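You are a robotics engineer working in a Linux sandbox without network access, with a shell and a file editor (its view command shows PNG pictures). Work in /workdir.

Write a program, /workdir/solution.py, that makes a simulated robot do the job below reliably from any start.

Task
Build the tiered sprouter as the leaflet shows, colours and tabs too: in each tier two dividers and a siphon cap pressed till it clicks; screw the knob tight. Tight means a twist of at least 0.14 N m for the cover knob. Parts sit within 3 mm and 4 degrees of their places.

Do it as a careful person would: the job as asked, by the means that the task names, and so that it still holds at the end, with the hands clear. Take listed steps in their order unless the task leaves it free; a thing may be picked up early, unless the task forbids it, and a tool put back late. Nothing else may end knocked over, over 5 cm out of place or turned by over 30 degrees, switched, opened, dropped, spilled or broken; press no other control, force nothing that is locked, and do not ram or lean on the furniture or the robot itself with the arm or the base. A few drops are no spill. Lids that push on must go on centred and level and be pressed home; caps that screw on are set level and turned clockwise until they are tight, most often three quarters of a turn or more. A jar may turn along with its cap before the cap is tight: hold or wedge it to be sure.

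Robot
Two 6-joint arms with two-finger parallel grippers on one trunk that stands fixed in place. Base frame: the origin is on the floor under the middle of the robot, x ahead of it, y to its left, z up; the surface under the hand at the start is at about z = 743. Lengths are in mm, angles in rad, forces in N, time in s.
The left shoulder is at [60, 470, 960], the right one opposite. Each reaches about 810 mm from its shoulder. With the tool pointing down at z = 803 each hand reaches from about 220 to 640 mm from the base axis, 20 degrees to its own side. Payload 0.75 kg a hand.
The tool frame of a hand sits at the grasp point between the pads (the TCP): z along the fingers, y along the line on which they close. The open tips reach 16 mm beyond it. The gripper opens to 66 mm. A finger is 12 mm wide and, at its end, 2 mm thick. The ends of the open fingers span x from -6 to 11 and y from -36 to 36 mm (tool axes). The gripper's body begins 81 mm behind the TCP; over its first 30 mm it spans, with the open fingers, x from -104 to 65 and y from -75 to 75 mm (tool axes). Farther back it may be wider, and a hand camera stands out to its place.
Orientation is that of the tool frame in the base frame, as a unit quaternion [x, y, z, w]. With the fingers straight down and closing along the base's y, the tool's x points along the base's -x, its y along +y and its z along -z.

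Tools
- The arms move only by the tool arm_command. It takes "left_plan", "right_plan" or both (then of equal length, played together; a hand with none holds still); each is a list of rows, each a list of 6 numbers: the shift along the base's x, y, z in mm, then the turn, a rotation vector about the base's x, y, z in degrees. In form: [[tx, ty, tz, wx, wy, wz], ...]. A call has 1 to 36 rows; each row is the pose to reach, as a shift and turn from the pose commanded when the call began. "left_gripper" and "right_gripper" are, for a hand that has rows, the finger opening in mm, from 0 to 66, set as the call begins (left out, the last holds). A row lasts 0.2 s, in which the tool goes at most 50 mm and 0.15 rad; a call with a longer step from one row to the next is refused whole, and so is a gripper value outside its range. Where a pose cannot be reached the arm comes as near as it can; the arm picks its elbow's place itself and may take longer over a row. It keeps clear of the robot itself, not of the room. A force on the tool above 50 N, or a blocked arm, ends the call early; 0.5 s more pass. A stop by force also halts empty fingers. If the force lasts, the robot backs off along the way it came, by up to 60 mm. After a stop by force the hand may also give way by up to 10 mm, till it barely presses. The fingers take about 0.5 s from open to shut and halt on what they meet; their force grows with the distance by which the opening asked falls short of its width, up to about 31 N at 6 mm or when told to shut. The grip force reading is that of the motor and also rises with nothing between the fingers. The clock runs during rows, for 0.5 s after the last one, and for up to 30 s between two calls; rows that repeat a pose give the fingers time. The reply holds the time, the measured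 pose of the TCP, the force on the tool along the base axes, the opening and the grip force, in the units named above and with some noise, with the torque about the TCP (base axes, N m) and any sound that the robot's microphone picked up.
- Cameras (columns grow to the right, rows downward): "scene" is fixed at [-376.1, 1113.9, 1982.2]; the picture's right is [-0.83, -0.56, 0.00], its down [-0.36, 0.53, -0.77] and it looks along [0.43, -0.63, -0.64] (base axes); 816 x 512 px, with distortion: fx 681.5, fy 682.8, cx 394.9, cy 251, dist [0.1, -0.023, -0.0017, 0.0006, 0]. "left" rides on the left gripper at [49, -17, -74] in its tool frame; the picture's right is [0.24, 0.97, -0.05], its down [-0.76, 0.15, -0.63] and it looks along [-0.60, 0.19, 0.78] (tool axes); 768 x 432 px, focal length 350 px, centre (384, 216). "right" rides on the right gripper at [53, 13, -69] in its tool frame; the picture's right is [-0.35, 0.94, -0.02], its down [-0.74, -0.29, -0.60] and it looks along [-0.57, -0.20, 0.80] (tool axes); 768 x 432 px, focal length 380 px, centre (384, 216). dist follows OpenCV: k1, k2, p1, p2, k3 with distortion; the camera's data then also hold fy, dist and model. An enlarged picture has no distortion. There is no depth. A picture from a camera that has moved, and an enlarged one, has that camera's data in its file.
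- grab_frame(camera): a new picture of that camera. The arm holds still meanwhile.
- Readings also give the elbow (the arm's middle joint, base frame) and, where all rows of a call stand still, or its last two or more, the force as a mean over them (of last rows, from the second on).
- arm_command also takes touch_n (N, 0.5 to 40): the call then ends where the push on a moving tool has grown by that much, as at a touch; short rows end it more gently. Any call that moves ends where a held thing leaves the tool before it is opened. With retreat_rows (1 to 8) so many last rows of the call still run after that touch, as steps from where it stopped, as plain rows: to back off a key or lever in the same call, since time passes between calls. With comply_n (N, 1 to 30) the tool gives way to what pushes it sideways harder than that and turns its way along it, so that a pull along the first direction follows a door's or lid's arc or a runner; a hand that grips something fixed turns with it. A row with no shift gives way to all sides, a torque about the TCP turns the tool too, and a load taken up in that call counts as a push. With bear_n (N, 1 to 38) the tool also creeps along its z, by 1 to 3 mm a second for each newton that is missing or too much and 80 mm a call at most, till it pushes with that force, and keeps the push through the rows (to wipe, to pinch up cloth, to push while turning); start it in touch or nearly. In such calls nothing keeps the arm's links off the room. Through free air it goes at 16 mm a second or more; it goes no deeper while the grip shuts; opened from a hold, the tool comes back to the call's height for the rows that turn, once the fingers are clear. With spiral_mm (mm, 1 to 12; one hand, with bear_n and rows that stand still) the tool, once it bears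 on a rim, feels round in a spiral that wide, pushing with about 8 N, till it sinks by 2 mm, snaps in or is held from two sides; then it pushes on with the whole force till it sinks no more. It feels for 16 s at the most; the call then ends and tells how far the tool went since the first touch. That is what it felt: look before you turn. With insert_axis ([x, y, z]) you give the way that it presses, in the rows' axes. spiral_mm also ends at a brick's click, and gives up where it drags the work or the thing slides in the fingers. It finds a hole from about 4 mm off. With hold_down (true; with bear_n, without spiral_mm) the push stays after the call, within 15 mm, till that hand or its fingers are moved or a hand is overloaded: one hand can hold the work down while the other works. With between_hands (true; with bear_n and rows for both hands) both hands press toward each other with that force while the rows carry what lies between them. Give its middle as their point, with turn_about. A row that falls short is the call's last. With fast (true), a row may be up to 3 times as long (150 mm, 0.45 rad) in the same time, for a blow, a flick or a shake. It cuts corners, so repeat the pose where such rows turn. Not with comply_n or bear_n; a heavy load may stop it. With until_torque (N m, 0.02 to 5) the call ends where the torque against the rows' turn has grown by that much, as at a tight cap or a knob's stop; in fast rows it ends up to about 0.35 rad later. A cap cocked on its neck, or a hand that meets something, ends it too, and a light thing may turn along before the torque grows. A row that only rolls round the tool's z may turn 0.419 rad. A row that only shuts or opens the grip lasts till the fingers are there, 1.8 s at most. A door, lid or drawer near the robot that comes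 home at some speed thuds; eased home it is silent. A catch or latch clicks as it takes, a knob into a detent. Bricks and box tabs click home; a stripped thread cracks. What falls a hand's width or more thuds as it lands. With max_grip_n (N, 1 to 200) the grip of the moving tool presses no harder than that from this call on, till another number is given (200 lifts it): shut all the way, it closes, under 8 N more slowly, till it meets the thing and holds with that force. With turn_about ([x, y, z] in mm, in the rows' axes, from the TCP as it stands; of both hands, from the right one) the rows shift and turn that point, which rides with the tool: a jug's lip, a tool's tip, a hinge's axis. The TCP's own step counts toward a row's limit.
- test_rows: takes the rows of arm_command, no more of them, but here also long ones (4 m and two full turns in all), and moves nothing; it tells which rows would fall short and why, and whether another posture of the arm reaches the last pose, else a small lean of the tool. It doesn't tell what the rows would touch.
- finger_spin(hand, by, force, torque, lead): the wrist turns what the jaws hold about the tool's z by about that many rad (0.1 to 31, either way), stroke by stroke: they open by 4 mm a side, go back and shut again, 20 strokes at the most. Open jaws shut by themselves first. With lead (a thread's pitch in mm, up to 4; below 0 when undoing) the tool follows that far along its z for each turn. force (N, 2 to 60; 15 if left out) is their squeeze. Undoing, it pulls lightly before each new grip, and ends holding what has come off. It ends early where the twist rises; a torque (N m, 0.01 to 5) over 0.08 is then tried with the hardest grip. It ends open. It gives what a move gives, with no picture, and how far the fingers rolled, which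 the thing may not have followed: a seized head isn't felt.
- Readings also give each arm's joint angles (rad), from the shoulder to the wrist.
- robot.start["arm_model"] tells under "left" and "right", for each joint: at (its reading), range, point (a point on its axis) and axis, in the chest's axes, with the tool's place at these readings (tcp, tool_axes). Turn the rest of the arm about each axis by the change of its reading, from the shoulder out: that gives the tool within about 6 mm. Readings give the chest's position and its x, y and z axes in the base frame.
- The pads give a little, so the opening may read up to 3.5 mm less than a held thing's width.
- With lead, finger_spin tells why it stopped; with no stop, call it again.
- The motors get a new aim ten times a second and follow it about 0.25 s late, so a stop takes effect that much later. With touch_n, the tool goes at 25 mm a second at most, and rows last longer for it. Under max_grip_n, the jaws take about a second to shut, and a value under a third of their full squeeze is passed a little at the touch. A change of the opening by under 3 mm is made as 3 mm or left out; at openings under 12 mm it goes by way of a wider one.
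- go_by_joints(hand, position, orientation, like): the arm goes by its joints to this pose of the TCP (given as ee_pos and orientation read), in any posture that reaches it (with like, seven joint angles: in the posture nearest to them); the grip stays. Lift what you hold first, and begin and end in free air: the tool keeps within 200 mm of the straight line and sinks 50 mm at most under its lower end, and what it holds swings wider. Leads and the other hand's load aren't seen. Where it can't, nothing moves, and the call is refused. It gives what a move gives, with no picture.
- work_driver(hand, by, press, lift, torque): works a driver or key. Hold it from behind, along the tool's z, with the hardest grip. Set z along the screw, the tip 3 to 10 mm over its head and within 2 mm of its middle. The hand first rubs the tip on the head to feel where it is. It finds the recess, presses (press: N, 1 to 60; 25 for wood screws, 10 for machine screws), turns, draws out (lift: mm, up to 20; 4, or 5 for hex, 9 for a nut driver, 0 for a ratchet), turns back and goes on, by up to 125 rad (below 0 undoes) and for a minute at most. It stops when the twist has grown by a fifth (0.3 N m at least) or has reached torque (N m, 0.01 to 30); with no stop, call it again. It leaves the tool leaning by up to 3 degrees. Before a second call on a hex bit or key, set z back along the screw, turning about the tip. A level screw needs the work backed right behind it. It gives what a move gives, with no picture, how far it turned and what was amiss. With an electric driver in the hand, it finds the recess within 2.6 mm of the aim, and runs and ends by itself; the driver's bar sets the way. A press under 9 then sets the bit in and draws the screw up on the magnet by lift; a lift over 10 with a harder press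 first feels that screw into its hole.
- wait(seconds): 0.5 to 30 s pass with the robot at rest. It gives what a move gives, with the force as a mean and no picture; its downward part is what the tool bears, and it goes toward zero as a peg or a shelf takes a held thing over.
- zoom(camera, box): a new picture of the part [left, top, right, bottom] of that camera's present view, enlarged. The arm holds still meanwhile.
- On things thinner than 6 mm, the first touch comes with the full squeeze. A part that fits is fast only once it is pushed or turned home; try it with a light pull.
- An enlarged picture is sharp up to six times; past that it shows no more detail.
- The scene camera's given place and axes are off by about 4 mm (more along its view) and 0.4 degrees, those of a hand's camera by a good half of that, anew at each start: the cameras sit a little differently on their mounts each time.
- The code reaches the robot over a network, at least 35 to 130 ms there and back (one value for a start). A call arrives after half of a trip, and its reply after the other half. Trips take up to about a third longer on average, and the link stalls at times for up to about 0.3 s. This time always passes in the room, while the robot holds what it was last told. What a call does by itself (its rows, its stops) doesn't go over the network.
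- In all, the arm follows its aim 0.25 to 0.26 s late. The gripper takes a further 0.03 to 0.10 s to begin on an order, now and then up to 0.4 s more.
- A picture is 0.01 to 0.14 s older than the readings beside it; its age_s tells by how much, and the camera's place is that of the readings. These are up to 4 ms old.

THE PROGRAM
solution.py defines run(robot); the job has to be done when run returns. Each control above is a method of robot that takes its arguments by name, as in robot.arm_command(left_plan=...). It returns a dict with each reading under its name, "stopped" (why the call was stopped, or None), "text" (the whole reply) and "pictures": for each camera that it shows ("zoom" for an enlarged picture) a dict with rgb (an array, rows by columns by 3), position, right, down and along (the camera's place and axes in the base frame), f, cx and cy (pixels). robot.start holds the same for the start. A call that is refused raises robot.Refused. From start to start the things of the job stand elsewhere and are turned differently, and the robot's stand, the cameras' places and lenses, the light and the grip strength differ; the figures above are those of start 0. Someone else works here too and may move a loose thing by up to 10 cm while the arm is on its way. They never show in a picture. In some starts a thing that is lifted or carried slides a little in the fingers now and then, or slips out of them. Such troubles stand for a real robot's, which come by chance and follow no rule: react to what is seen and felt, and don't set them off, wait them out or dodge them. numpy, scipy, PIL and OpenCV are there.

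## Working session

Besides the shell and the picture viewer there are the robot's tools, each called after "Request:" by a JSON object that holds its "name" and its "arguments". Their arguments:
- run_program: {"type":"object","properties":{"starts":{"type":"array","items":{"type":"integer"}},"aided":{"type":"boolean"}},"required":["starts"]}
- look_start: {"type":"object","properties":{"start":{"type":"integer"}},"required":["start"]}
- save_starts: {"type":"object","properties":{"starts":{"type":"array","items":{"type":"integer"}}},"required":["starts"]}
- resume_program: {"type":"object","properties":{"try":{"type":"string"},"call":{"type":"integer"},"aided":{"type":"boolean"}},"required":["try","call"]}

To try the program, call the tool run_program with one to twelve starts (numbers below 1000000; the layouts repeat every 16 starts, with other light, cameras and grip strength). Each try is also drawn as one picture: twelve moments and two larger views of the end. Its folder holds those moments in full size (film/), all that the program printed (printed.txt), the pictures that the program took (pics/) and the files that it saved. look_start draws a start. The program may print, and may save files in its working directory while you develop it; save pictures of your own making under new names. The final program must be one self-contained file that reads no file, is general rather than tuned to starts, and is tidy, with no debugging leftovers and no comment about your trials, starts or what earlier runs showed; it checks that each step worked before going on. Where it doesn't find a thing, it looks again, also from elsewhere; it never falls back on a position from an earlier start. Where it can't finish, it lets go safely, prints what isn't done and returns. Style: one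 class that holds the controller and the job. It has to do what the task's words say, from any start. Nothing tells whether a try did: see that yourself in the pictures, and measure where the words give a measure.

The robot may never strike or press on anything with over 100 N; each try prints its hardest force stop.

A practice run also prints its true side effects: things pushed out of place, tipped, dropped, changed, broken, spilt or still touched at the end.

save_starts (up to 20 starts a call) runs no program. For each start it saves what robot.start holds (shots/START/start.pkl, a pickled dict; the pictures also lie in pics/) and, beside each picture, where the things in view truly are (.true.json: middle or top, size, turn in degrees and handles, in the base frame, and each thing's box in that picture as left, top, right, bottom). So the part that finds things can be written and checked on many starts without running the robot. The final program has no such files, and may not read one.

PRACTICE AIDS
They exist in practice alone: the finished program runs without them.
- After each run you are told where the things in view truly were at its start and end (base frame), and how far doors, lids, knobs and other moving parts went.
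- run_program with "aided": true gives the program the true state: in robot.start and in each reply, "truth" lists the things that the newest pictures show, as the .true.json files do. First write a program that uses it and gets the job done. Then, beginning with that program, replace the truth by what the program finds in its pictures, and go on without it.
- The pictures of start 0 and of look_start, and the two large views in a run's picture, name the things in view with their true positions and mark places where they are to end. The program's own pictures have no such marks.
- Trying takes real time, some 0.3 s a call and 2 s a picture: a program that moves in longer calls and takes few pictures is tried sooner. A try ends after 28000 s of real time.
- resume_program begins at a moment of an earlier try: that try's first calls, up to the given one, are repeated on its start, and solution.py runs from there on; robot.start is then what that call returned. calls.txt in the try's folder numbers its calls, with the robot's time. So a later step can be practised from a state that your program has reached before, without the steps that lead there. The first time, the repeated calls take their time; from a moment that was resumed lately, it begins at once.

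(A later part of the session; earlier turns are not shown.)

```bash
cd /workdir && cat dev/p5*.py
```

```text
    # ------------------------------------------------------------ choosing grips and places

    def holds(self, thing):
        """Ways to take a thing as it lies: tool poses in its frame, and the width that each spans."""
        model, pose = thing.model, self.pose(thing)
        if model.twins is not None or lean(pose) < .3:
            return self.sized(model.grips) @ shift(*-TIP), np.full(len(model.grips), model.across * self.size())
        tilts = np.arange(-45, 46, 7.5)
        heading = np.arctan2(pose[Y, Z], pose[X, Z])
        yaws = around(16 if lean(pose) > 2.8 else 4 if abs(lean(pose) - pi / 2) < .3 else 2)
        tips = shift((5 * abs(np.sin(radians(tilts))) - 6) * np.tan(radians(tilts))) @ pinches(shift(z=-6), tilts)
        grips = product(inv(pose) @ shift(*self.middle(thing)), turn(Z, heading + yaws), tips @ shift(*-TIP))
        return grips, np.where(abs(grips[:, Z, Y]) > .7, model.height, model.across) * self.size()

    @staticmethod
    def in_hand(thing, grips):
        """The grips, with a round thing's frame turned about its axis so that it lines up with the fingers."""
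        if thing.model.twins is not None:
            return grips
        roll = np.where(abs(grips[:, Z, Y]) > .7, np.arctan2(grips[:, Y, Z], grips[:, X, Z]),
                        np.arctan2(-grips[:, X, Y], grips[:, Y, Y]))
        return turn(Z, -roll) @ grips

    def effort(self, arm, poses):
        """The cost of holding the tool at the poses and a little above them."""
        return ((self.solve(arm, poses)[1] + self.solve(arm, shift(z=45) @ poses)[1]) / 2 + 2 * (pi - lean(poses)) ** 2
                + norm(poses[:, :2, 3] - arm.shoulder[:2], axis=1) / 500)

    def crowding(self, arm, poses, opening, thing):
        fingers, body = self.clearance(arm, poses, opening, ignore=[thing, self.other(arm)])
        return (np.maximum(7 - fingers, 0) / 4) ** 3 + (np.maximum(16 - body, 0) / 8) ** 3

    def plan(self, thing, goals, costs=0., limit=25., slant=pi):
        """The cheapest way to carry the thing to one of the goal poses, held at no more than that slant, or None."""
        takes, widths = self.holds(thing)
        grips, best = self.in_hand(thing, takes), Record(cost=limit, arm=None)
        gapes = widths + thing.model.gape - thing.model.across
        for arm, gape in [(arm, gape) for arm in self.arms for gape in set(gapes)]:
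            allowed = (gapes == gape) & (pi - lean(takes) <= slant)
            taking = np.where(allowed, self.effort(arm, self.pose(thing) @ takes), np.inf)
            usable = np.flatnonzero(taking < best.cost)
            taking[usable] += self.crowding(arm, self.pose(thing) @ takes[usable], gape, thing)
            usable = np.argsort(taking)[:min((taking < best.cost).sum(), 12000 // len(goals))]
            leaves = product(goals, grips[usable])
            totals = self.effort(arm, leaves) + (np.resize(costs, len(goals))[:, None] + taking[usable]).ravel()
            for batch in np.array_split(np.argsort(totals), len(totals) // 60 + 1):
                if not len(batch) or totals[batch[0]] >= best.cost:
                    break
                totals[batch] += self.crowding(arm, leaves[batch], gape, thing)
                if totals[batch].min() < best.cost:
                    goal, grip = divmod(batch[totals[batch].argmin()], len(usable))
                    best = Record(cost=totals[batch].min(), arm=arm, thing=thing, goal=goals[goal], gape=gape,
                                  take=takes[usable[grip]], grip=grips[usable[grip]], width=widths[usable[grip]])
        return best if best.arm else None

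    def room_round(self, points, but):
        """How far points lie, seen from above, from all known things but one."""
        taken = np.zeros(CELLS.shape[:2], 'u1')
        for thing in self.known():
            if thing is not but:
                fill_hull(taken, ((apply(self.placing(thing), thing.model.corners)[:, :2] - MAP_LOW) / MAP_CELL)[:, ::-1], 1)
        return self.distance_to(taken > 0, points)

    def free_spots(self, thing, bringer, taker):
        """A few places on even, bare ground in reach of one arm and in easy reach of the next."""
        kinds = self.ground_votes.argmax(0)
        even = np.maximum(self.distance_to(kinds != TABLE, CELLS), self.distance_to(kinds != BOARD, CELLS))
        cost = (6 * ramp(even, 30, 8) ** 2 + 3 * ramp(self.room_round(CELLS, thing), 90, 0) ** 2
                + 9 * ramp(self.beyond(CELLS), 0, 60) ** 2 + norm(CELLS - self.middle(thing)[:2], axis=2) / 400)
        bringing, taking = (norm(CELLS - arm.shoulder[:2], axis=2) for arm in (bringer, taker))
        cost += ((taking - 390) / 130) ** 2 + (np.maximum(bringing - 580, 0) / 50) ** 2
        cost[(even < 10) | (taking > 560)] = np.inf
        spots, costs = [], []
        while len(spots) < 5 and np.isfinite(cost).any():
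            cell = np.unravel_index(cost.argmin(), cost.shape)
            spots.append(shift(*CELLS[cell], self.level(self.board if kinds[cell] == BOARD else self.table)))
            costs.append(cost[cell])
            cost[norm(CELLS - CELLS[cell], axis=2) < 45] = np.inf
        return np.reshape(spots, (-1, 4, 4)), np.array(costs)

    def site_cost(self, poses):
        """How awkward it would be for the arms to build on a base at these poses."""
        left, right = (norm(poses[:, :2, 3] - arm.shoulder[:2], axis=1) for arm in self.arms)
        crosswise = abs((unit(poses[:, :2, 3] - self.right.shoulder[:2]) * poses[:, :2, X]).sum(1))
        rim = apply(self.placing(self.base, poses), np.vstack([rounded(78, 58, 6, 0)[::4], circle(58, 0, count=4)]))
        return ((np.maximum(left - 510, 0) / 35) ** 2 + 2 * ramp(left, 535, 550) + (np.maximum(right - 560, 0) / 70) ** 2
                + (np.maximum(right - 540, 0) * crosswise / 25) ** 2 + 12 * ramp(np.minimum(left, right), 530, 560) ** 2
                + 4 * ramp(self.room_round(rim, self.base).min(1), 35, 0) ** 2)

    def sites(self):
        """Poses for the base on bare table, and their costs."""
        here = self.pose(self.base)
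        under = depth_in(BASE, apply(inv(self.placing(self.base)), np.dstack([CELLS, CELLS[..., 0] * 0 + here[Z, 3]]))) < 10
        blocked = (self.ground_votes.argmax(0) != TABLE) & ~under | (self.ground_votes.argmax(0) == BOARD) & ~under
        blocked = cv2.morphologyEx(blocked.astype('u1'), cv2.MORPH_OPEN, np.ones((5, 5))) > 0
        poses = product(shift(*np.meshgrid(np.arange(280, 520, 10), np.arange(-100, 130, 10)), here[Z, 3]),
                        turn(Z, around(24)))
        corners = apply(self.placing(self.base, poses), block(np.linspace(-78, 78, 9), np.linspace(-58, 58, 7), (0,)))
        costs = (self.site_cost(poses) + 20 * ramp(self.distance_to(blocked, corners).min(1), 14, -2) ** 2
                 + 20 * ramp(self.beyond(poses[:, :3, 3]), -55, -20) ** 2
                 + norm(poses[:, :3, 3] - here[:3, 3], axis=1) / 200 + .3 * (1 - poses[:, :3, X] @ here[:3, X]))
        order = np.argsort(costs)[:40]
        return poses[order], costs[order]

    # ------------------------------------------------------------ handling

    def make_way(self, arm, pose):
        """Takes the other hand away if it is near the pose."""
        if norm(apply(self.pose(self.other(arm)), (0, 0, -90))[:2] - apply(pose, (0, 0, -90))[:2]) < 200:
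            self.park(self.other(arm))

    def pick(self, move):
        """Takes the thing and lifts it. False if it has gone from its place or isn't in the fingers."""
        arm, thing = move.arm, move.thing
        self.make_way(arm, self.pose(thing) @ move.take)
        self.travel(arm, shift(z=15) @ self.pose(thing) @ move.take @ shift(z=-42), OPEN)
        for height in (24, 0):
            seen = self.track(thing, [self.look(arm, [thing])], (1.5, 1.5, .3, 0, 0, .02), .55)
            thing.doubted = bool(height) and not (seen or thing.doubted)
            if thing.doubted:
                self.lose(thing)
                return False
            self.glide(arm, shift(z=height) @ self.pose(thing) @ move.take, tries=3, tolerance=.8, opening=move.gape)
        self.grip(arm, 0)
        if not max(.4 * move.width, move.width - 4) < arm.width < 1.05 * move.width + 2.8:
            self.grip(arm, move.gape)
            self.glide(arm, shift(z=40) @ self.pose(arm))
            self.lose(thing)
            return False
        arm.held, arm.move, move.origin = thing, move, self.pose(thing)
        self.put(thing, arm, self.pose(arm) @ inv(move.grip), GRASP, apply(self.pose(arm), TIP))
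        move.bias = arm.bias.copy()
        self.glide(arm, shift(z=25) @ self.pose(arm), tries=3, tolerance=4)
        return self.holding(move)

    def holding(self, move):
        """Whether the thing is still between the fingers."""
        if move.arm.held and move.arm.width < .5 * move.width:
            move.arm.held = None
            self.lose(move.thing)
        return move.arm.held is not None

    def carrying(self, move, pose):
        """The tool's pose that gives the held thing this one, or as nearly as level as the arm can reach."""
        grip = inv(self.pose(move.thing)) @ self.pose(move.arm)
        swing = change_between(pose @ grip, pose @ move.grip) * (0, 0, 0, 1, 1, 1)
        poses = np.array([nudged(pose, share * swing) @ grip for share in np.linspace(0, 1, 9)])
        return poses[np.argmax(np.r_[np.isfinite(self.solve(move.arm, poses[:-1])[1]), True])]

    def let_go(self, move, parent, pose, deviations):
        arm = move.arm
        self.release(move)
        arm.held, arm.bias = None, move.bias
        self.put(move.thing, parent, pose, deviations)
        self.glide(arm, shift(z=45) @ self.pose(arm))

    def set_down(self, move, rest):
        """Puts the held thing on the ground at the goal, from where it settles into the resting pose."""
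        arm, thing = move.arm, move.thing
        self.make_way(arm, self.carrying(move, move.goal))
        self.travel(arm, self.carrying(move, shift(z=18) @ move.goal))
        if not self.holding(move):
            return False
        self.track_held(thing, [self.look(arm, [thing])])
        self.glide(arm, self.carrying(move, shift(z=6) @ move.goal))
        self.glide(arm, self.carrying(move, shift(z=-1.5) @ move.goal), .1, free=False)
        surface, rise, tipped = self.resting(thing)
        self.let_go(move, surface, rest, (3, 3, min(rise, 1.5), .005, .005, .05))
        self.anchor(thing, arm.camera)
        self.grip(arm, OPEN)
        if not self.track(thing, [self.look(arm, [thing])], least=.7):
            self.lose(thing)
        return thing.known

    def stand_by(self, move):
        """Puts the free hand where it sees the support and is out of the working hand's way."""
        watcher, point = self.other(move.arm), apply(self.placing(move.support), (0, 0, 30))
        self.make_way(watcher, shift(*point) @ DOWN)
        sweep = turn(Z, around(10 if move.thing is self.knob else 1))
        move.arm.bound_for = product(shift(z=(0, 45, 90)), self.over(move), sweep, move.grip)
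        corners = move.thing.model.corners
        details = apply(self.placing(move.thing, self.over(move)), block(*np.linspace(corners.min(0), corners.max(0), 3).T))
        self.view_from(watcher, point, 310, 40, self.outward(watcher, point), details)
        move.arm.bound_for = []

    def find_stack(self, move):
        """Makes sure, before the working hand shades it, of where the stack stands."""
        watcher = self.other(move.arm)
        for attempt in range(3):
            self.loosen(self.base, SKID)
            if self.track(move.support, [self.look(watcher, [move.support])]):
                return
            self.loosen(self.base, (40, 40, 0, 0, 0, .2))
            self.view_from(watcher, self.middle(move.support), 380, 55 + 10 * attempt)
            self.relocate(move.support, self.look(watcher), 140)
            self.stand_by(move)
        raise GiveUp(f'the {move.support.name} was not found again')

    def watch(self, move, touched=False):
        """Measures with both cameras how the thing stands to its support. False if it isn't seen."""
        views = [self.look(arm, [move.support, move.thing], 10) for arm in (self.other(move.arm), move.arm)]
        slack = 4 if touched else 1
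        found = self.track_held(move.thing, views, slack) if move.arm.held else self.track(move.thing, views)
        if found and move.support is not self.base:
            for slack in (.2 * slack, 3):
                self.loosen(self.base, slack * SKID)
                if self.track(move.support, views, least=.4):
                    break
        return found

    def over(self, move, height=0.):
        """The thing's pose at some height over its place."""
        return self.pose(move.support) @ shift(z=height * self.size()) @ move.place

    def misfit(self, move):
        """How far the thing is beside its place, how high over it its highest foot is, and how much it leans."""
        model, miss = move.thing.model, change_between(self.over(move), self.pose(move.thing))
        corners = apply(inv(self.over(move)) @ self.placing(move.thing), model.corners)
        return Record(aside=norm(miss[:2]) + (model.twins is not None) * model.radius * abs(miss[5]) / 2,
                      height=miss[Z] / self.size(), top=(corners[:, Z] / self.size() - model.corners[:, Z]).max(),
                      lean=norm(miss[3:5]))

    def steer(self, move, height, pace, aside=UPRIGHT, **options):
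        return self.glide(move.arm, self.carrying(move, self.over(move, height) @ aside), pace, **options)

    def line_up(self, move, height, aside, touched):
        """Brings the held thing, by sight, level and to some height over its place."""
        for _ in range(3):
            self.steer(move, height, .2, aside, tries=2, tolerance=1)
            if not (self.holding(move) and self.watch(move, touched)):
                break
            if self.misfit(move).aside < 3 and self.misfit(move).lean < .03:
                break
        return self.holding(move)

    def close_in(self, move, gate, aside):
        """Corrects the held thing's place by the joint readings while it comes down to just over a height."""
        for step in range(7):
            miss = change_between(self.over(move, gate) @ aside, self.pose(move.thing))
            if step and norm(miss[:2]) + move.thing.model.radius * abs(miss[5]) / 2 < .45 + .05 * step:
                break
            self.steer(move, gate + np.clip(miss[Z] - 1.2, 2, 5), .1, aside)

    def thread(self, move, gate, spread):
        """Tries, a little differently each time, to get the held thing through a narrow part of its way."""
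        for attempt, aside in enumerate(shift(*spread * FEELERS.T)):
            if not self.line_up(move, gate + 6, aside, attempt > 0):
                return False
            self.close_in(move, gate, aside)
            self.steer(move, gate - 5, .05, aside, free=False)
            if self.holding(move) and self.misfit(move).top < gate - 1:
                self.watch(move, True)
                if self.misfit(move).top < gate - 1.8:
                    return True
        return False

    def lower(self, move, spread):
        """Brings the held thing down to its place on the support."""
        gates = move.thing.model.gates
        self.travel(move.arm, self.carrying(move, self.over(move, gates[0] + 22)))
        if not (self.holding(move) and self.watch(move) and all(self.thread(move, gate, spread) for gate in gates)):
            return False
        if move.thing is self.knob:
            return True
        for push in (2, 6, 10):
            self.steer(move, 0, .08, push=push, free=False)
            if not self.holding(move) or self.misfit(move).height < 2.5:
                return self.holding(move)
        return False

    def snap(self, arm, pushes):
        """Pushes down harder and harder till a click is heard."""
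        for push in pushes:
            if not self.clicked():
                self.follow(arm, [arm.joints], push=push, free=False)
        return self.clicked()

    def clicked(self):
        return 'snap' in self.sounds or 'click' in self.sounds

    def press(self, move):
        """Presses on a cap's bevel with both fingertips, which centre on it as they close."""
        arm, pose = move.arm, self.over(move, 9.7) @ move.grip
        self.glide(arm, pose, .1, tries=4, opening=22 * self.size())
        self.grip(arm, 14 * self.size())
        self.follow(arm, [arm.joints], push=6, free=False)
        self.follow(arm, [arm.joints], push=10, free=False)
        self.grip(arm, 10.5 * self.size())
        self.snap(arm, (20, 28, 34, 40, 44))
        self.follow(arm, [arm.joints], free=False)
        self.glide(arm, shift(z=35) @ pose)
        return self.clicked()

    def watch_knob(self, move):
        """Measures how high the knob stands on its stud, and the cover to the base. False if the knob isn't seen."""
        views = [self.look(self.other(move.arm), [self.base, self.cover, self.knob], 20), self.look(move.arm)]
        for slack in (.5, 3, 10):
            self.loosen(self.base, slack * SKID)
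            if self.track(self.cover, views, (1.5, 1.5, .2, .002, .002, .01)):
                break
        self.track(self.base, views[:1], least=.4)
        return self.track(self.knob, views, (.1, .1, 1, 0, 0, 0), .5)

    def shear(self):
        """The shift and the turn that would bring the cover straight over the base."""
        misses = [change_between(self.pose(self.cover), self.pose(self.base) @ twin) for twin in BOTH_WAYS]
        return min(misses, key=lambda miss: abs(miss[5])) * (1, 1, 0, 0, 0, 1)

    def take_knob(self, move, roll):
        """Grips the knob on its stud with the wrist at this roll, drawing it a little toward the base's middle."""
        arm, shear = move.arm, self.shear()[:3]
        pose = shift(*shear / max(2, norm(shear))) @ self.over(move, self.misfit(move).height) @ move.grip
        self.follow(arm, [np.r_[arm.joints[:5], roll]])
        self.glide(arm, pose @ turn(Z, roll - self.solve(arm, pose)[0][5]), tries=4, tolerance=.6)
        self.grip(arm, 0)

    def release(self, move):
        self.follow(move.arm, [move.arm.joints], free=False)
        self.grip(move.arm, move.gape)

    def roll(self, arm, angle):
        """Turns the wrist clockwise and returns the twist that is felt."""
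        self.send(arm, [arm.aim + (0, 0, 0, 0, 0, angle)])
        return self.reply[f'{arm.name}_torque'][Z]

    def stroke(self, move, idle):
        """Turns the knob as far as the wrist goes, in short steps when its seat is near. True once it resists."""
        arm = move.arm
        step = 2 * ROLL / (3 if self.misfit(move).height > 2.8 else 24)
        self.follow(arm, [arm.joints], push=6, free=False)
        for _ in range(round((ROLL - arm.joints[5]) / step)):
            if self.roll(arm, step) > idle + .06 and np.mean([self.roll(arm, .02) for _ in range(2)]) > idle + .05:
                return True
        return False

    def tighten(self, move, idle):
        """Twists the seated knob, bearing down so that the stack does not turn along. True once it is tight."""
        twists = [0, 0]
        for push in (14, 19, 24):
            self.follow(move.arm, [move.arm.joints], push=push, free=False)
            for _ in range(3):
                twists.append(self.roll(move.arm, .04) - idle)
                if np.mean(twists[-2:]) > 1.7 * TIGHT:
                    return True
        return np.mean(twists[-6:]) > 1.25 * TIGHT

    def straighten(self, move):
        """Takes up the play that the turning has left between the cover and the base."""
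        for _ in range(3):
            if norm(self.shear()) > 2 or abs(self.shear()[5]) > .04:
                self.take_knob(move, np.clip(move.arm.joints[5], -2, 2))
                self.glide(move.arm, nudged(self.pose(move.arm), .8 * self.shear()), .05, tries=2, free=False)
                self.release(move)
                self.watch_knob(move)

    def screw(self, move):
        """Screws down the knob, which is held on its stud, stroke by stroke. False if it has come off."""
        arm = move.arm
        idle = np.mean([self.roll(arm, .04) for _ in range(6)][1:])
        arm.held = None
        self.put(self.knob, self.cover, self.over(move, self.misfit(move).height), (.3, .3, 1, .01, .01, 0))
        for _ in range(14):
            tight = self.stroke(move, idle) and self.tighten(move, idle)
            self.release(move)
            seen = self.watch_knob(move)
            if tight or not seen:
                break
            self.take_knob(move, -ROLL)
        if tight:
            self.straighten(move)
        self.release(move)
        self.glide(arm, shift(z=45) @ self.pose(arm))
        if not (tight or seen):
            self.lose(self.knob)
        elif not tight or self.misfit(move).height > 2.5:
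            raise GiveUp('the knob does not screw down tight')
        return tight

    def hold_aside(self, move):
        """Takes the held thing away from over the stack."""
        arm, point = move.arm, self.middle(move.support)
        if norm((self.middle(move.thing) - point)[:2]) < 130:
            clear = move.thing.model.gates[0] + 25
            self.glide(arm, shift(z=max(clear - self.misfit(move).height, 0)) @ self.pose(arm), .15)
            self.travel(arm, shift(*180 * unit((arm.shoulder - point)[:2])) @ self.over(move, clear) @ move.grip)

    def seat(self, move):
        """Sets the held thing into its place and lets it go. Tells whether it then sits right."""
        arm, thing = move.arm, move.thing
        self.sounds = ''
        for spread in (1.6, 3.2, 2.2) if thing in self.large else (1, 2, 1.4):
            self.hold_aside(move)
            self.find_stack(move)
            lowered = self.lower(move, spread)
            if not arm.held:
                return False
            if lowered:
                break
        else:
            self.hold_aside(move)
            raise GiveUp(f'the {thing.name} does not go in')
        if thing is self.knob:
            return self.screw(move)
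        if thing.model is CAP:
            self.snap(arm, (12, 18, 24))
            self.let_go(move, move.support, self.over(move), (.5, .5, .5, .008, .008, 0))
            return self.clicked() or self.press(move) or self.press(move)
        self.let_go(move, move.support, self.pose(thing), (1, 1, 1.5, .02, .02, .01))
        self.grip(arm, OPEN)
        if not self.watch(move, True):
            self.view_from(arm, self.middle(thing), 250, 60)
            self.loosen(thing, (2, 2, 3, .05, .05, .03))
            if not self.watch(move, True):
                return False
        if max(self.misfit(move).aside, self.misfit(move).top) > 4:
            return False
        aside = change_between(self.over(move), self.pose(thing)) * (.7, .7, 0, 0, 0, .7)
        self.put(thing, move.support, nudged(self.over(move), aside), (.7, .7, .2, .001, .001, .005))
        return True
```

```bash
cd /workdir && cat dev/p6.py dev/p4.py dev/dbg.py
```

```text
    # ------------------------------------------------------------ the job

    def place_base(self):
        """Moves the base, if need be, to where both hands can work on it."""
        for _ in range(5):
            if not self.find(self.base):
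                continue
            sites, costs = self.sites()
            if self.site_cost(self.pose(self.base)[None])[0] < costs[0] + .5:
                return
            move = self.plan(self.base, sites, costs)
            if not move or (self.pick(move) and self.set_down(move, move.goal)):
                return
        raise GiveUp('the base was not found')

    def gauge_base(self):
        """Lets each camera see the base from two sides, so that both arms agree on its place."""
        point = self.middle(self.base)
        for arm in sorted(self.arms, key=lambda arm: norm(self.pose(arm)[:3, 3] - point)):
            self.make_way(arm, shift(*point) @ DOWN)
            for swing in (-.7, .7):
                if self.view_from(arm, point, 240, 55, self.outward(arm, point) + swing):
                    self.track(self.base, [self.look(arm, [self.base])], least=.7)

    def plan_restaging(self, thing):
        """A way to move a thing to a handy spot: upright if it can be, else lying so that it can be stood up next."""
        arm, is_round = self.nearest_arm(self.middle(thing)), thing.model.twins is None
        taker = arm
        if thing is self.knob:
            taker = min(self.arms, key=lambda one: norm(one.shoulder - self.middle(self.cover)))
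        spots, costs = self.free_spots(thing, arm, taker)
        spots, costs = product(spots, turn(Z, around(12))), np.repeat(costs, 12)
        leans = radians([(0, 0), (-8, 0), (8, 0), (-16, 0), (16, 0), (-90, -90), (90, 90), (-105, -90), (105, 90)])
        goals, rests = (product(spots, turn(Y, angles if is_round else 0.)) for angles in leans.T)
        for poses in (goals, rests):
            poses[:, Z, 3] += poses[:, Z, 3] - apply(self.placing(thing, poses), thing.model.corners)[..., Z].min(1)
        room = self.room_round(apply(self.placing(thing, rests), thing.model.corners), thing).min(1)
        costs = np.repeat(costs, len(goals) // len(spots)) + 15 * (lean(goals) - lean(rests)) ** 2 + 30 * ramp(room, 20, 0)
        if is_round:
            lying = rests[lean(rests) > 1]
            raising = product(shift(*self.middle(thing, lying).T) @ turn(Z, np.arctan2(lying[:, Y, Z], lying[:, X, Z])),
                              turn(Y, radians(41)), BOTH_WAYS, DOWN @ shift(z=4) @ shift(*-TIP))
            raising = self.effort(arm, raising) + self.crowding(arm, raising, thing.model.gape, thing)
            costs[lean(rests) > 1] += 6 + raising.reshape(-1, 2).min(1)
        move = self.plan(thing, goals, costs, 50)
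        if move:
            move.rest = rests[abs(goals - move.goal).sum((1, 2)).argmin()]
        return move

    def restage(self, things):
        """Moves the easiest of the things, none of which can be fitted from where it lies, to a better place."""
        move = min(filter(None, map(self.plan_restaging, things)), key=lambda move: move.cost, default=None)
        if things and not move:
            raise GiveUp(f'the {things[0].name} cannot be reached')
        if move and self.pick(move):
            self.set_down(move, move.rest)

    def choose(self, found, support, place):
        """The best way to bring one of the things to the place, or None."""
        moves = []
        for thing in found:
            if lean(self.pose(thing)) < .3:
                is_round = thing.model.twins is None
                goals = self.pose(support) @ self.sized(place) @ (turn(Z, around(24)) if is_round else thing.model.twins)
                watcher = self.other(self.nearest_arm(self.middle(thing)))
                hiding = (unit(goals[:, :2, 3] - watcher.shoulder[:2]) * goals[:, :2, Y]).sum(1) ** 2
                moves.append(self.plan(thing, goals, hiding * is_round, slant=.01 if thing is self.knob else pi))
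        return min(filter(None, moves), key=lambda move: move.cost, default=None)

    def at_hand(self, choices, support):
        """The loose ones among the choices whose poses are sure; just that one, if one is already on the support."""
        loose = [thing for thing in choices if not thing.fitted]
        for thing in loose:
            if thing.disturbed or not self.known(loose):
                self.find(thing)
        return [thing for thing in loose if thing.parent is support] or list(filter(self.find, self.known(loose)))

    def add(self, choices, support, place):
        """Fits one of the choices at a place on the support."""
        for _ in range(12):
            found = self.at_hand(choices, support)
            move = self.choose(found, support, place)
            if not move:
                self.restage(found)
                continue
            move.support, move.place = support, inv(self.pose(support)) @ move.goal
            if move.thing is self.knob:
                move.place = move.place @ turn(Z, ROLL + self.solve(move.arm, move.goal @ move.grip)[0][5])
            self.stand_by(move)
            if self.pick(move) and self.seat(move):
                move.thing.fitted = True
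                return
        raise GiveUp(f'the {choices[0].model.name} could not be fitted')

    def steps(self):
        support, place = self.base, shift(z=36)
        for tier in self.tiers:
            yield [tier], support, place
            yield self.dividers, tier, shift(-SLOT_X, 0, 8)
            yield self.dividers, tier, shift(SLOT_X, 0, 8)
            yield self.caps, tier, shift(STEM_X, 0, 10)
            support, place = tier, shift(z=34) @ turn(Z, pi)
        yield [self.cover], support, place
        yield [self.knob], self.cover, shift(z=21)

    def build(self):
        self.begin()
        try:
            self.survey()
            self.place_base()
            self.gauge_base()
            for step in self.steps():
                self.add(*step)
            print('The sprouter is built and its knob is tight.')
        except (GiveUp, self.robot.Refused) as trouble:
            missing = [thing.name for thing in self.parts if not thing.fitted and thing is not self.base]
            print(f'Stopped: {trouble}. Not fitted: {", ".join(missing)}.')
            for arm in self.arms:
                if arm.held:
                    arm.move.goal = arm.move.origin
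                    self.set_down(arm.move, arm.move.origin)
        for arm in self.arms:
            self.park(arm)


def run(robot):
    Builder(robot).build()

    # ------------------------------------------------------------ finding the parts

    def begin(self):
        """Takes both hands to a known commanded pose over their own sides."""
        for arm in self.arms:
            pose = shift(*arm.shoulder) @ turn(Z, -.5 * np.sign(arm.shoulder[Y])) @ shift(290, 0, 45) @ DOWN
            self.read(self.robot.go_by_joints(hand=arm.name, position=pose[:3, 3].tolist(),
                                              orientation=Rotation.from_matrix(pose[:3, :3]).as_quat().tolist()))
            arm.aim = joints_for(arm.shoulder, pose)[0]

    def nearest_arm(self, point):
        return self.left if point[Y] > 0 else self.right

    @staticmethod
    def outward(arm, point):
        return np.arctan2(point[Y] - arm.shoulder[Y], point[X] - arm.shoulder[X])

    def get_bearings(self, view, things):
        """Corrects the camera's place by those of the things that are known and in view."""
        shares = {thing.name: self.sight(view, thing).share for thing in self.known(things)}
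        found = []
        for thing in sorted(self.known(things), key=lambda t: (t.tone == 'white') * .3 - shares[t.name]):
            if shares[thing.name] > .5:
                if self.track(thing, [view], least=.72) or (not found and self.relocate(thing, view)):
                    found.append(thing)
                    if thing is not self.cover and not thing.checked:
                        self.check_mark(thing, view)
        return found

    def scan(self, arm, wanted=()):
        """Takes a wide picture, gets its bearings from the known things in it, and looks for the wanted ones."""
        view = self.look(arm)
        if self.doubt > 1:
            self.album.append(view)
            for finger in arm.fingers.values():
                self.track(finger, [view])
        self.study(view, wanted)

    def study(self, view, wanted):
        self.get_bearings(view, self.large)
        self.discover(view, wanted)
        if self.doubt == 1:
            self.map_ground(view)

    def search(self, things, places):
        """Looks over the table, place by place, till the things are known."""
        for place in places:
            if len(self.known(things)) == len(things):
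                return True
            arm = self.nearest_arm(place)
            if self.view_from(arm, (*place, self.level(self.board)), 330, 68):
                self.scan(arm, things)
        return len(self.known(things)) == len(things)

    def check_mark(self, thing, view):
        """Settles which way round the base or a tier is, if the view shows a side without the label or the tab."""
        mark, tone = (LABEL, 'dark green') if thing is self.base else (TAB, thing.tone)
        missing = []
        for twin in BOTH_WAYS:
            points = apply(self.placing(thing) @ twin, mark)
            seen = self.in_sight(view, points)
            clear = np.linalg.eigvalsh(np.cov(project(view, points)[0].T)).min() > 7
            missing.append(clear * np.mean(seen * (1 - toned(view, points, tone))))
        if not thing.checked and max(missing) > .7 and min(missing) < .45:
            thing.checked = True
            if missing[0] > missing[1]:
                thing.home = thing.home @ BOTH_WAYS[1]
        return missing

    def right_end_shown(self, view, pose):
        """Whether the view shows the knob's green top or its brass hub, as it should at this pose."""
        facing = unit(view.pose[:3, 3] - pose[:3, 3]) @ pose[:3, Z]
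        end = apply(self.placing(self.knob, pose), circle(6, KNOB.height * (facing > 0)))
        return abs(facing) < .5 or (toned(view, end, 'dark green').mean() > .3) == (facing > 0)

    def check_stance(self, thing, view):
        """Settles how a round thing lies, if one way explains a close view clearly better than all others."""
        near = self.middle(thing)
        poses = [pose for stance in thing.model.stances[:2] for pose in self.spot(view, thing, stance, near, 22)[:1]]
        poses += [pose @ self.sized(thing.model.stances[2]) for pose in poses]
        if thing is self.knob:
            poses = [pose for pose in poses if self.right_end_shown(view, pose)]
        results = self.try_poses(thing, view, poses, least=.5)
        rivals = [result.score for result in results if result.pose[:3, Z] @ results[0].pose[:3, Z] < .9]
        thing.checked = bool(results) and results[0].score > max([.7, *rivals]) + .05
        return bool(results)

    def inspect(self, thing):
        """Looks at a thing from several sides till it is clear which way round it is."""
        point = self.middle(thing)
        arm, is_round = self.nearest_arm(point), thing.model.twins is None
        axis = self.pose(thing)[:3, Y]
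        bearing = np.arctan2(axis[Y], axis[X]) + np.array([0, pi]) if thing is self.base else self.outward(arm, point)
        for swing in (0, .9, -.9, 1.8):
            if self.view_from(arm, point, 170 if is_round else 270, 45 if thing is self.base else 62, bearing + swing):
                view = self.look(arm, [thing], 20)
                if is_round:
                    self.check_stance(thing, view)
                elif self.track(thing, [view]):
                    self.check_mark(thing, view)
            if thing.checked:
                return True
        return False

    def survey(self):
        """Finds all parts. Views of the large ones from several sides tell the parts' size and the arms' errors."""
        self.doubt = 4
        self.search(self.large, MIDDLE_PLACES + LEFT_PLACES + RIGHT_PLACES)
        for arm in self.arms:
            self.park(self.other(arm))
            for thing in self.known(self.large):
                point = self.middle(thing)
                if thing is self.base or self.nearest_arm(point) is arm:
                    for swing, distance in ((-.9, 300), (.9, 250)):
                        if self.view_from(arm, point, distance, 60, self.outward(arm, point) + swing):
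                            self.scan(arm, self.large)
            if self.view_from(arm, (330, 0, self.level(self.table)), 330, 65):
                self.scan(arm)
        latest = self.reply
        for self.doubt in (2, 1):
            for view in self.album:
                self.read(view.reply)
                self.study(view, ())
        self.read(latest)
        for arm in self.arms:
            arm.gains = arm.gains * colour_gains([view.rgb for view in self.album if view.arm is arm])
        self.album.clear()
        self.search(self.dividers, RIGHT_PLACES + MIDDLE_PLACES + LEFT_PLACES)
        self.search([*self.caps, self.knob], LEFT_PLACES + MIDDLE_PLACES + RIGHT_PLACES)

    def find(self, thing):
        """Looks for a thing that isn't known, first where it was last, and makes sure which way round it is."""
        if not thing.known:
            near = self.middle(thing)[:2]
            places = sorted(MIDDLE_PLACES + LEFT_PLACES + RIGHT_PLACES, key=lambda place: norm(place - near))
            self.search([thing], [near] * thing.disturbed + places)
        return thing.known and (thing.checked or thing.model in (COVER, DIVIDER) or self.inspect(thing))

    def lose(self, thing):
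        """The thing isn't where it was thought to be."""
        self.put(thing, self.table, self.pose(thing), (1, 1, 1, 0, 0, 0))
        thing.known, thing.checked, thing.disturbed = False, False, True


# ======================================================== development only
import os, pickle, time, sys, traceback, copy
np.set_printoptions(precision=1, suppress=True, linewidth=200)
LOG = None
def log(*a):
    global LOG
    if LOG is None: LOG = open('log.txt', 'w') if not os.environ.get('OFFLINE') else sys.stdout
    print(*a, file=LOG, flush=True)
class Tap:
    def __init__(s, robot, n=0): s.r = robot; s.start = robot.start; s.Refused = robot.Refused; s.n = n; s.truth = robot.start.get('truth'); s.clock = 0
    def __getattr__(s, name):
        def call(**kw):
            if s.clock > 2500: raise TimeoutError('dev time limit')
            out = getattr(s.r, name)(**kw); s.n += 1; s.clock = out.get('clock', s.clock)
            if out.get('truth') and out['pictures']:
                new = out['truth']; many = ('bed divider', 'siphon cap')
                s.truth = new + [t for t in (s.truth or []) if not any(u['name'] == t['name'] and (t['name'] not in many or norm(np.subtract(u['centre'], t['centre'])) < 6) for u in new)]
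            extra = [l for l in out['text'].split('\n') if not l.startswith(('clock', 'left', 'right', 'chest', 'truth'))] if not out['pictures'] else []
            if out.get('stopped') or extra: log(f'  #{s.n} {name}:', out.get('stopped'), ' | '.join(extra)[:400])
            return out
        return call
def overlay(b, sights, im=None):
    for s in sights:
        if not hasattr(s.view, 'im'): s.view.im = np.ascontiguousarray((255 * np.clip(s.view.rgb[..., ::-1] / 255, 0, 1) ** .8).astype('u1'))
        s.view.pose = b.pose(s.view.arm.camera)
        for p, w in zip(project(s.view, apply(b.placing(s.thing), s.points))[0], s.weights):
            cv2.circle(s.view.im, tuple(np.clip(p * 16, -9e4, 9e4).astype(int).tolist()), 14, (255, 80, 0) if w > .5 else (255, 0, 255), -1, cv2.LINE_AA, 4)
        cv2.imwrite(f'ov/{s.view.n:04d}.jpg', s.view.im)
TRUE = {'base': ('sprouter base', (0, -.9, 21)), 'cover': ('sprouter cover', (0, 0, 15.5)), 'knob': ('cover knob', (0, 0, 9.5)), 'divider': ('bed divider', (0, 0, 12)), 'siphon': ('siphon cap', (0, 0, 10))}
class Dbg(Builder):
    def dump(s, name, **more):
        d = {k: v for k, v in s.__dict__.items() if k not in ('robot', 'reply')}
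        if name.isdigit(): d.update(album=[], ground_votes=s.ground_votes.astype('f2'))
        pickle.dump((d, more), open(f'snap/{name}.pkl', 'wb'))
    def look(s, arm, *a, **k):
        v = Builder.look(s, arm, *a, **k); v.n = s.robot.n
        s.dump(f'{v.n:04d}', arm=arm.name, f=v.f, centre=v.centre, truth=s.robot.truth)
        return v
    def off(s, thing):
        name, c = TRUE.get(thing.name.split()[0], (thing.name, (9, 0, 20)))
        p = apply(s.placing(thing), c); T = [t for t in (s.robot.truth or []) if t['name'] == name]
        if not T: return f'at {p}'
        t = min(T, key=lambda t: norm(p - t['centre'])); M = s.pose(thing); per = 360 if thing.model in (TIER, BASE) else 180
        dy = (np.degrees(np.arctan2(M[1, 0], M[0, 0])) - t['yaw'] + per / 2) % per - per / 2
        return f"at {p.round()} err {p - t['centre']}" + (f' yaw {dy:.1f}' if thing.model.twins is not None else '') + f" tilt {np.degrees(lean(M)):.1f}/{t.get('tilt')}"
    def fit(s, thing, views, *a):
        t0 = time.process_time(); r = Builder.fit(s, thing, views, *a)
        if r.sights and os.path.isdir('ov'): overlay(s, r.sights)
        if thing.sized or r.quality < .6:
            line = (f'  #{[v.n for v in views]} {"".join(v.arm.name[0] for v in views)} {thing.name}: q {r.quality:.2f} sc {r.score:.2f} sh {r.share:.2f} su {r.surprise:.0f} ' + (s.off(thing) if thing.sized else ''))
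            if getattr(s, 'hush', None) is None: log(line)
            else: s.hush.append(((r.quality + r.score) / 2 - r.surprise / 200, line))
        return r
    def check_mark(s, thing, view):
        was = thing.checked; r = Builder.check_mark(s, thing, view)
        if not was and thing.checked: log('    mark', thing.name, np.round(r, 2).tolist(), thing.checked)
        return r
    def plan(s, thing, goals, *a, **k):
        t0 = time.process_time(); m = Builder.plan(s, thing, goals, *a, **k)
        if m: log(f'    plan {thing.name}: {m.arm.name} cost {m.cost:.1f} tilts {180 - np.degrees(lean(s.pose(thing) @ m.take)):.0f} {180 - np.degrees(lean(m.goal @ m.grip)):.0f} w {m.width:.1f} goal {m.goal[:3, 3].round()} lean {np.degrees(lean(m.goal)):.0f} yaw {np.degrees(np.arctan2(m.goal[1, 0], m.goal[0, 0])):.0f} cpu {time.process_time() - t0:.1f}')
        else: log('    plan', thing.name, None)
        return m
    def glide(s, arm, pose, *a, **k):
        n = s.robot.n; r = Builder.glide(s, arm, pose, *a, **k); m = change_between(pose, s.pose(arm))
        log(f'    glide x{s.robot.n - n} off {m[:3]} {np.degrees(m[3:])} F {arm.force} w {arm.width}')
        return r
    def follow(s, arm, waypoints, *a, **k):
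        before = [arm.joints.copy(), arm.aim.copy(), np.array(waypoints[-1]) - ([arm.joints, *waypoints][-2])]; r = Builder.follow(s, arm, waypoints, *a, **k)
        open('moves.txt', 'a').write(' '.join(map(str, np.r_[arm is s.left, k.get('free', True) and r, bool(arm.held) and arm.held.model.radius, (a or [1])[0], np.ravel(before), waypoints[-1], arm.aim, arm.joints, arm.force].round(6))) + '\n')
        if k.get('push'): log(f'    push {k["push"]}: moved {(s.pose(arm) - s.tool_at(arm, waypoints[-1]))[:3, 3]} z {s.pose(arm)[2, 3]:.1f} F {arm.force} w {arm.width}', {k: v for k, v in s.reply.items() if not k.startswith(('left', 'right', 'chest', 'text', 'truth', 'pictures', 'clock'))})
        if k.get('push') and os.environ.get('TAU'):
            J = tool_slopes(links(arm.shoulder, arm.joints)); W = np.r_[arm.force, 1e3 * np.array(s.reply[arm.name + '_torque'])]
            log('       T', W[3:] / 1e3, 'tau', (-J.T @ W / 1e3).round(2).tolist(), 'K', (STIFFNESS * (arm.aim - arm.joints + np.mean(resting_lags(arm.shoulder, arm.joints), 0)) / 1e3).round(2).tolist(), 'want', (-k['push'] * J[Z] / 1e3).round(2).tolist())
        if abs(arm.joints - waypoints[-1]).max() > .03: log('    !! lag', ((arm.joints - waypoints[-1]) * 1e3).round(), arm.force)
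        return r
    def track_held(s, thing, views, *a):
        s.hush = []; r = Builder.track_held(s, thing, views, *a); lines = s.hush; s.hush = None
        for l in lines[:1]: log(l[1])
        if len(lines) > 1: log('  searched' + max(lines[1:])[1])
        return r
    def grip(s, arm, *a, **k):
        r = Builder.grip(s, arm, *a, **k); log(f'    #{s.robot.n} grip {a} w {arm.width} N {s.reply[arm.name + "_grasp_force"]} F {arm.force}')
        return r
    def watch(s, move, *a):
        r = Builder.watch(s, move, *a); m = change_between(move.place, inv(s.pose(move.support)) @ s.pose(move.thing))
        log(f'    watch {r} off {m[:3]} {np.degrees(m[3:])} inhand {s.state[move.thing.at] * np.repeat([1, 57.3], 3)}')
        return r
    def roll(s, arm, a):
        r = Builder.roll(s, arm, a)
        if r > .08 or a > 1: log(f'    #{s.robot.n} roll {a:.2f} q5 {arm.joints[5]:.2f} T {r} F {arm.force} z {s.pose(arm)[2, 3]:.1f}', s.reply.get('heard') or '')
        return r
    def watch_knob(s, move):
        r = Builder.watch_knob(s, move); T = {t['name']: t for t in s.robot.truth or []}
        log(f'    watch_knob {r} h {s.misfit(move).height:.1f} shear {s.shear()[[0, 1, 5]] * (1, 1, 57.3)} tool off {(s.pose(move.arm) - s.over(move) @ move.grip)[:3, 3]}', np.subtract(T['sprouter base']['centre'], T['sprouter cover']['centre'])[:2] + .9 * s.pose(s.base)[:2, 1] if T else '')
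        return r
    def report(s):
        log('   size', s.size(), 'table', s.level(s.table), 'board', s.level(s.board))
        for t in s.known(): log('   =', t.name, t.checked, s.off(t), 'axis yaw', round(np.degrees(np.arctan2(*s.pose(t)[1::-1, 2]))) if t.model.twins is None else '')
        log('   unknown', [t.name for t in s.parts if not t.known])
def traced(name, snap=False):
    f = getattr(Builder, name, None)
    if f is None: return
    def g(s, *a, **k):
        brief = lambda v: v if isinstance(v, bool) else v.name if hasattr(v, 'name') else [brief(w) for w in v] if isinstance(v, list) and len(v) < 4 else v[:3, 3].round().tolist() if np.ndim(v) == 2 and np.shape(v) == (4, 4) else np.round(v, 2).tolist() if isinstance(v, (int, float, tuple)) or (isinstance(v, np.ndarray) and v.size < 4) else v if isinstance(v, str) else '.'
        n = s.robot.n; log(f'#{n} t={s.robot.clock:.0f} cpu={time.process_time():.0f} {name}', *[brief(v) for v in a])
        if snap: s.dump(f'{name}_{n:04d}', args=a)
        r = f(s, *a, **k)
        if isinstance(r, (bool, np.bool_)) and not r: log(f'  #{s.robot.n} {name} FAILED')
        return r
    setattr(Dbg, name, g)
def restore(path, robot=None):
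    d, more = pickle.load(open(path, 'rb')); b = Dbg.__new__(Dbg); b.sounds = ''; b.__dict__.update(d); b.robot = robot or Record(n=0, clock=0, truth=more.get('truth'))
    for t in b.parts: t.model = {'base': BASE, 'cover': COVER, 'knob': KNOB, 'divider': DIVIDER, 'siphon': CAP}.get(t.name.split()[0], TIER)
    for t in b.parts: t.doubted = getattr(t, 'doubted', False)
    for a in b.arms:
        for k, f in a.fingers.items(): f.model = FINGERS[k]
    return b, more
_print = print
def print(*a, **k):
    _print(*a, **k)
    if not k and a and str(a[0]).startswith('Stopped'): log('GIVEUP', a[0].split('. Not')[0][9:])
def run(robot):
    os.makedirs('ov', exist_ok=True); os.makedirs('snap', exist_ok=True); cv2.setNumThreads(1)
    if RESUME:
        b, more = restore(RESUME, Tap(robot, int(RESUME[-8:-4]))); b.read(robot.start); globals()['args'] = more.get('args')
    else: b = Dbg(Tap(robot))
    try: exec(MAIN, {**globals(), "b": b})
    except Exception: log(traceback.format_exc()); print(traceback.format_exc()[-150:])
    b.dump(f'end_{b.robot.n:04d}'); log('END', b.robot.n, b.robot.clock, 'cpu', time.process_time())
for n in 'search inspect view_from park pick set_down line_up press let_go lose'.split(): traced(n)
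for n in 'survey place_base add seat thread screw stroke tighten restage'.split(): traced(n, True)
```

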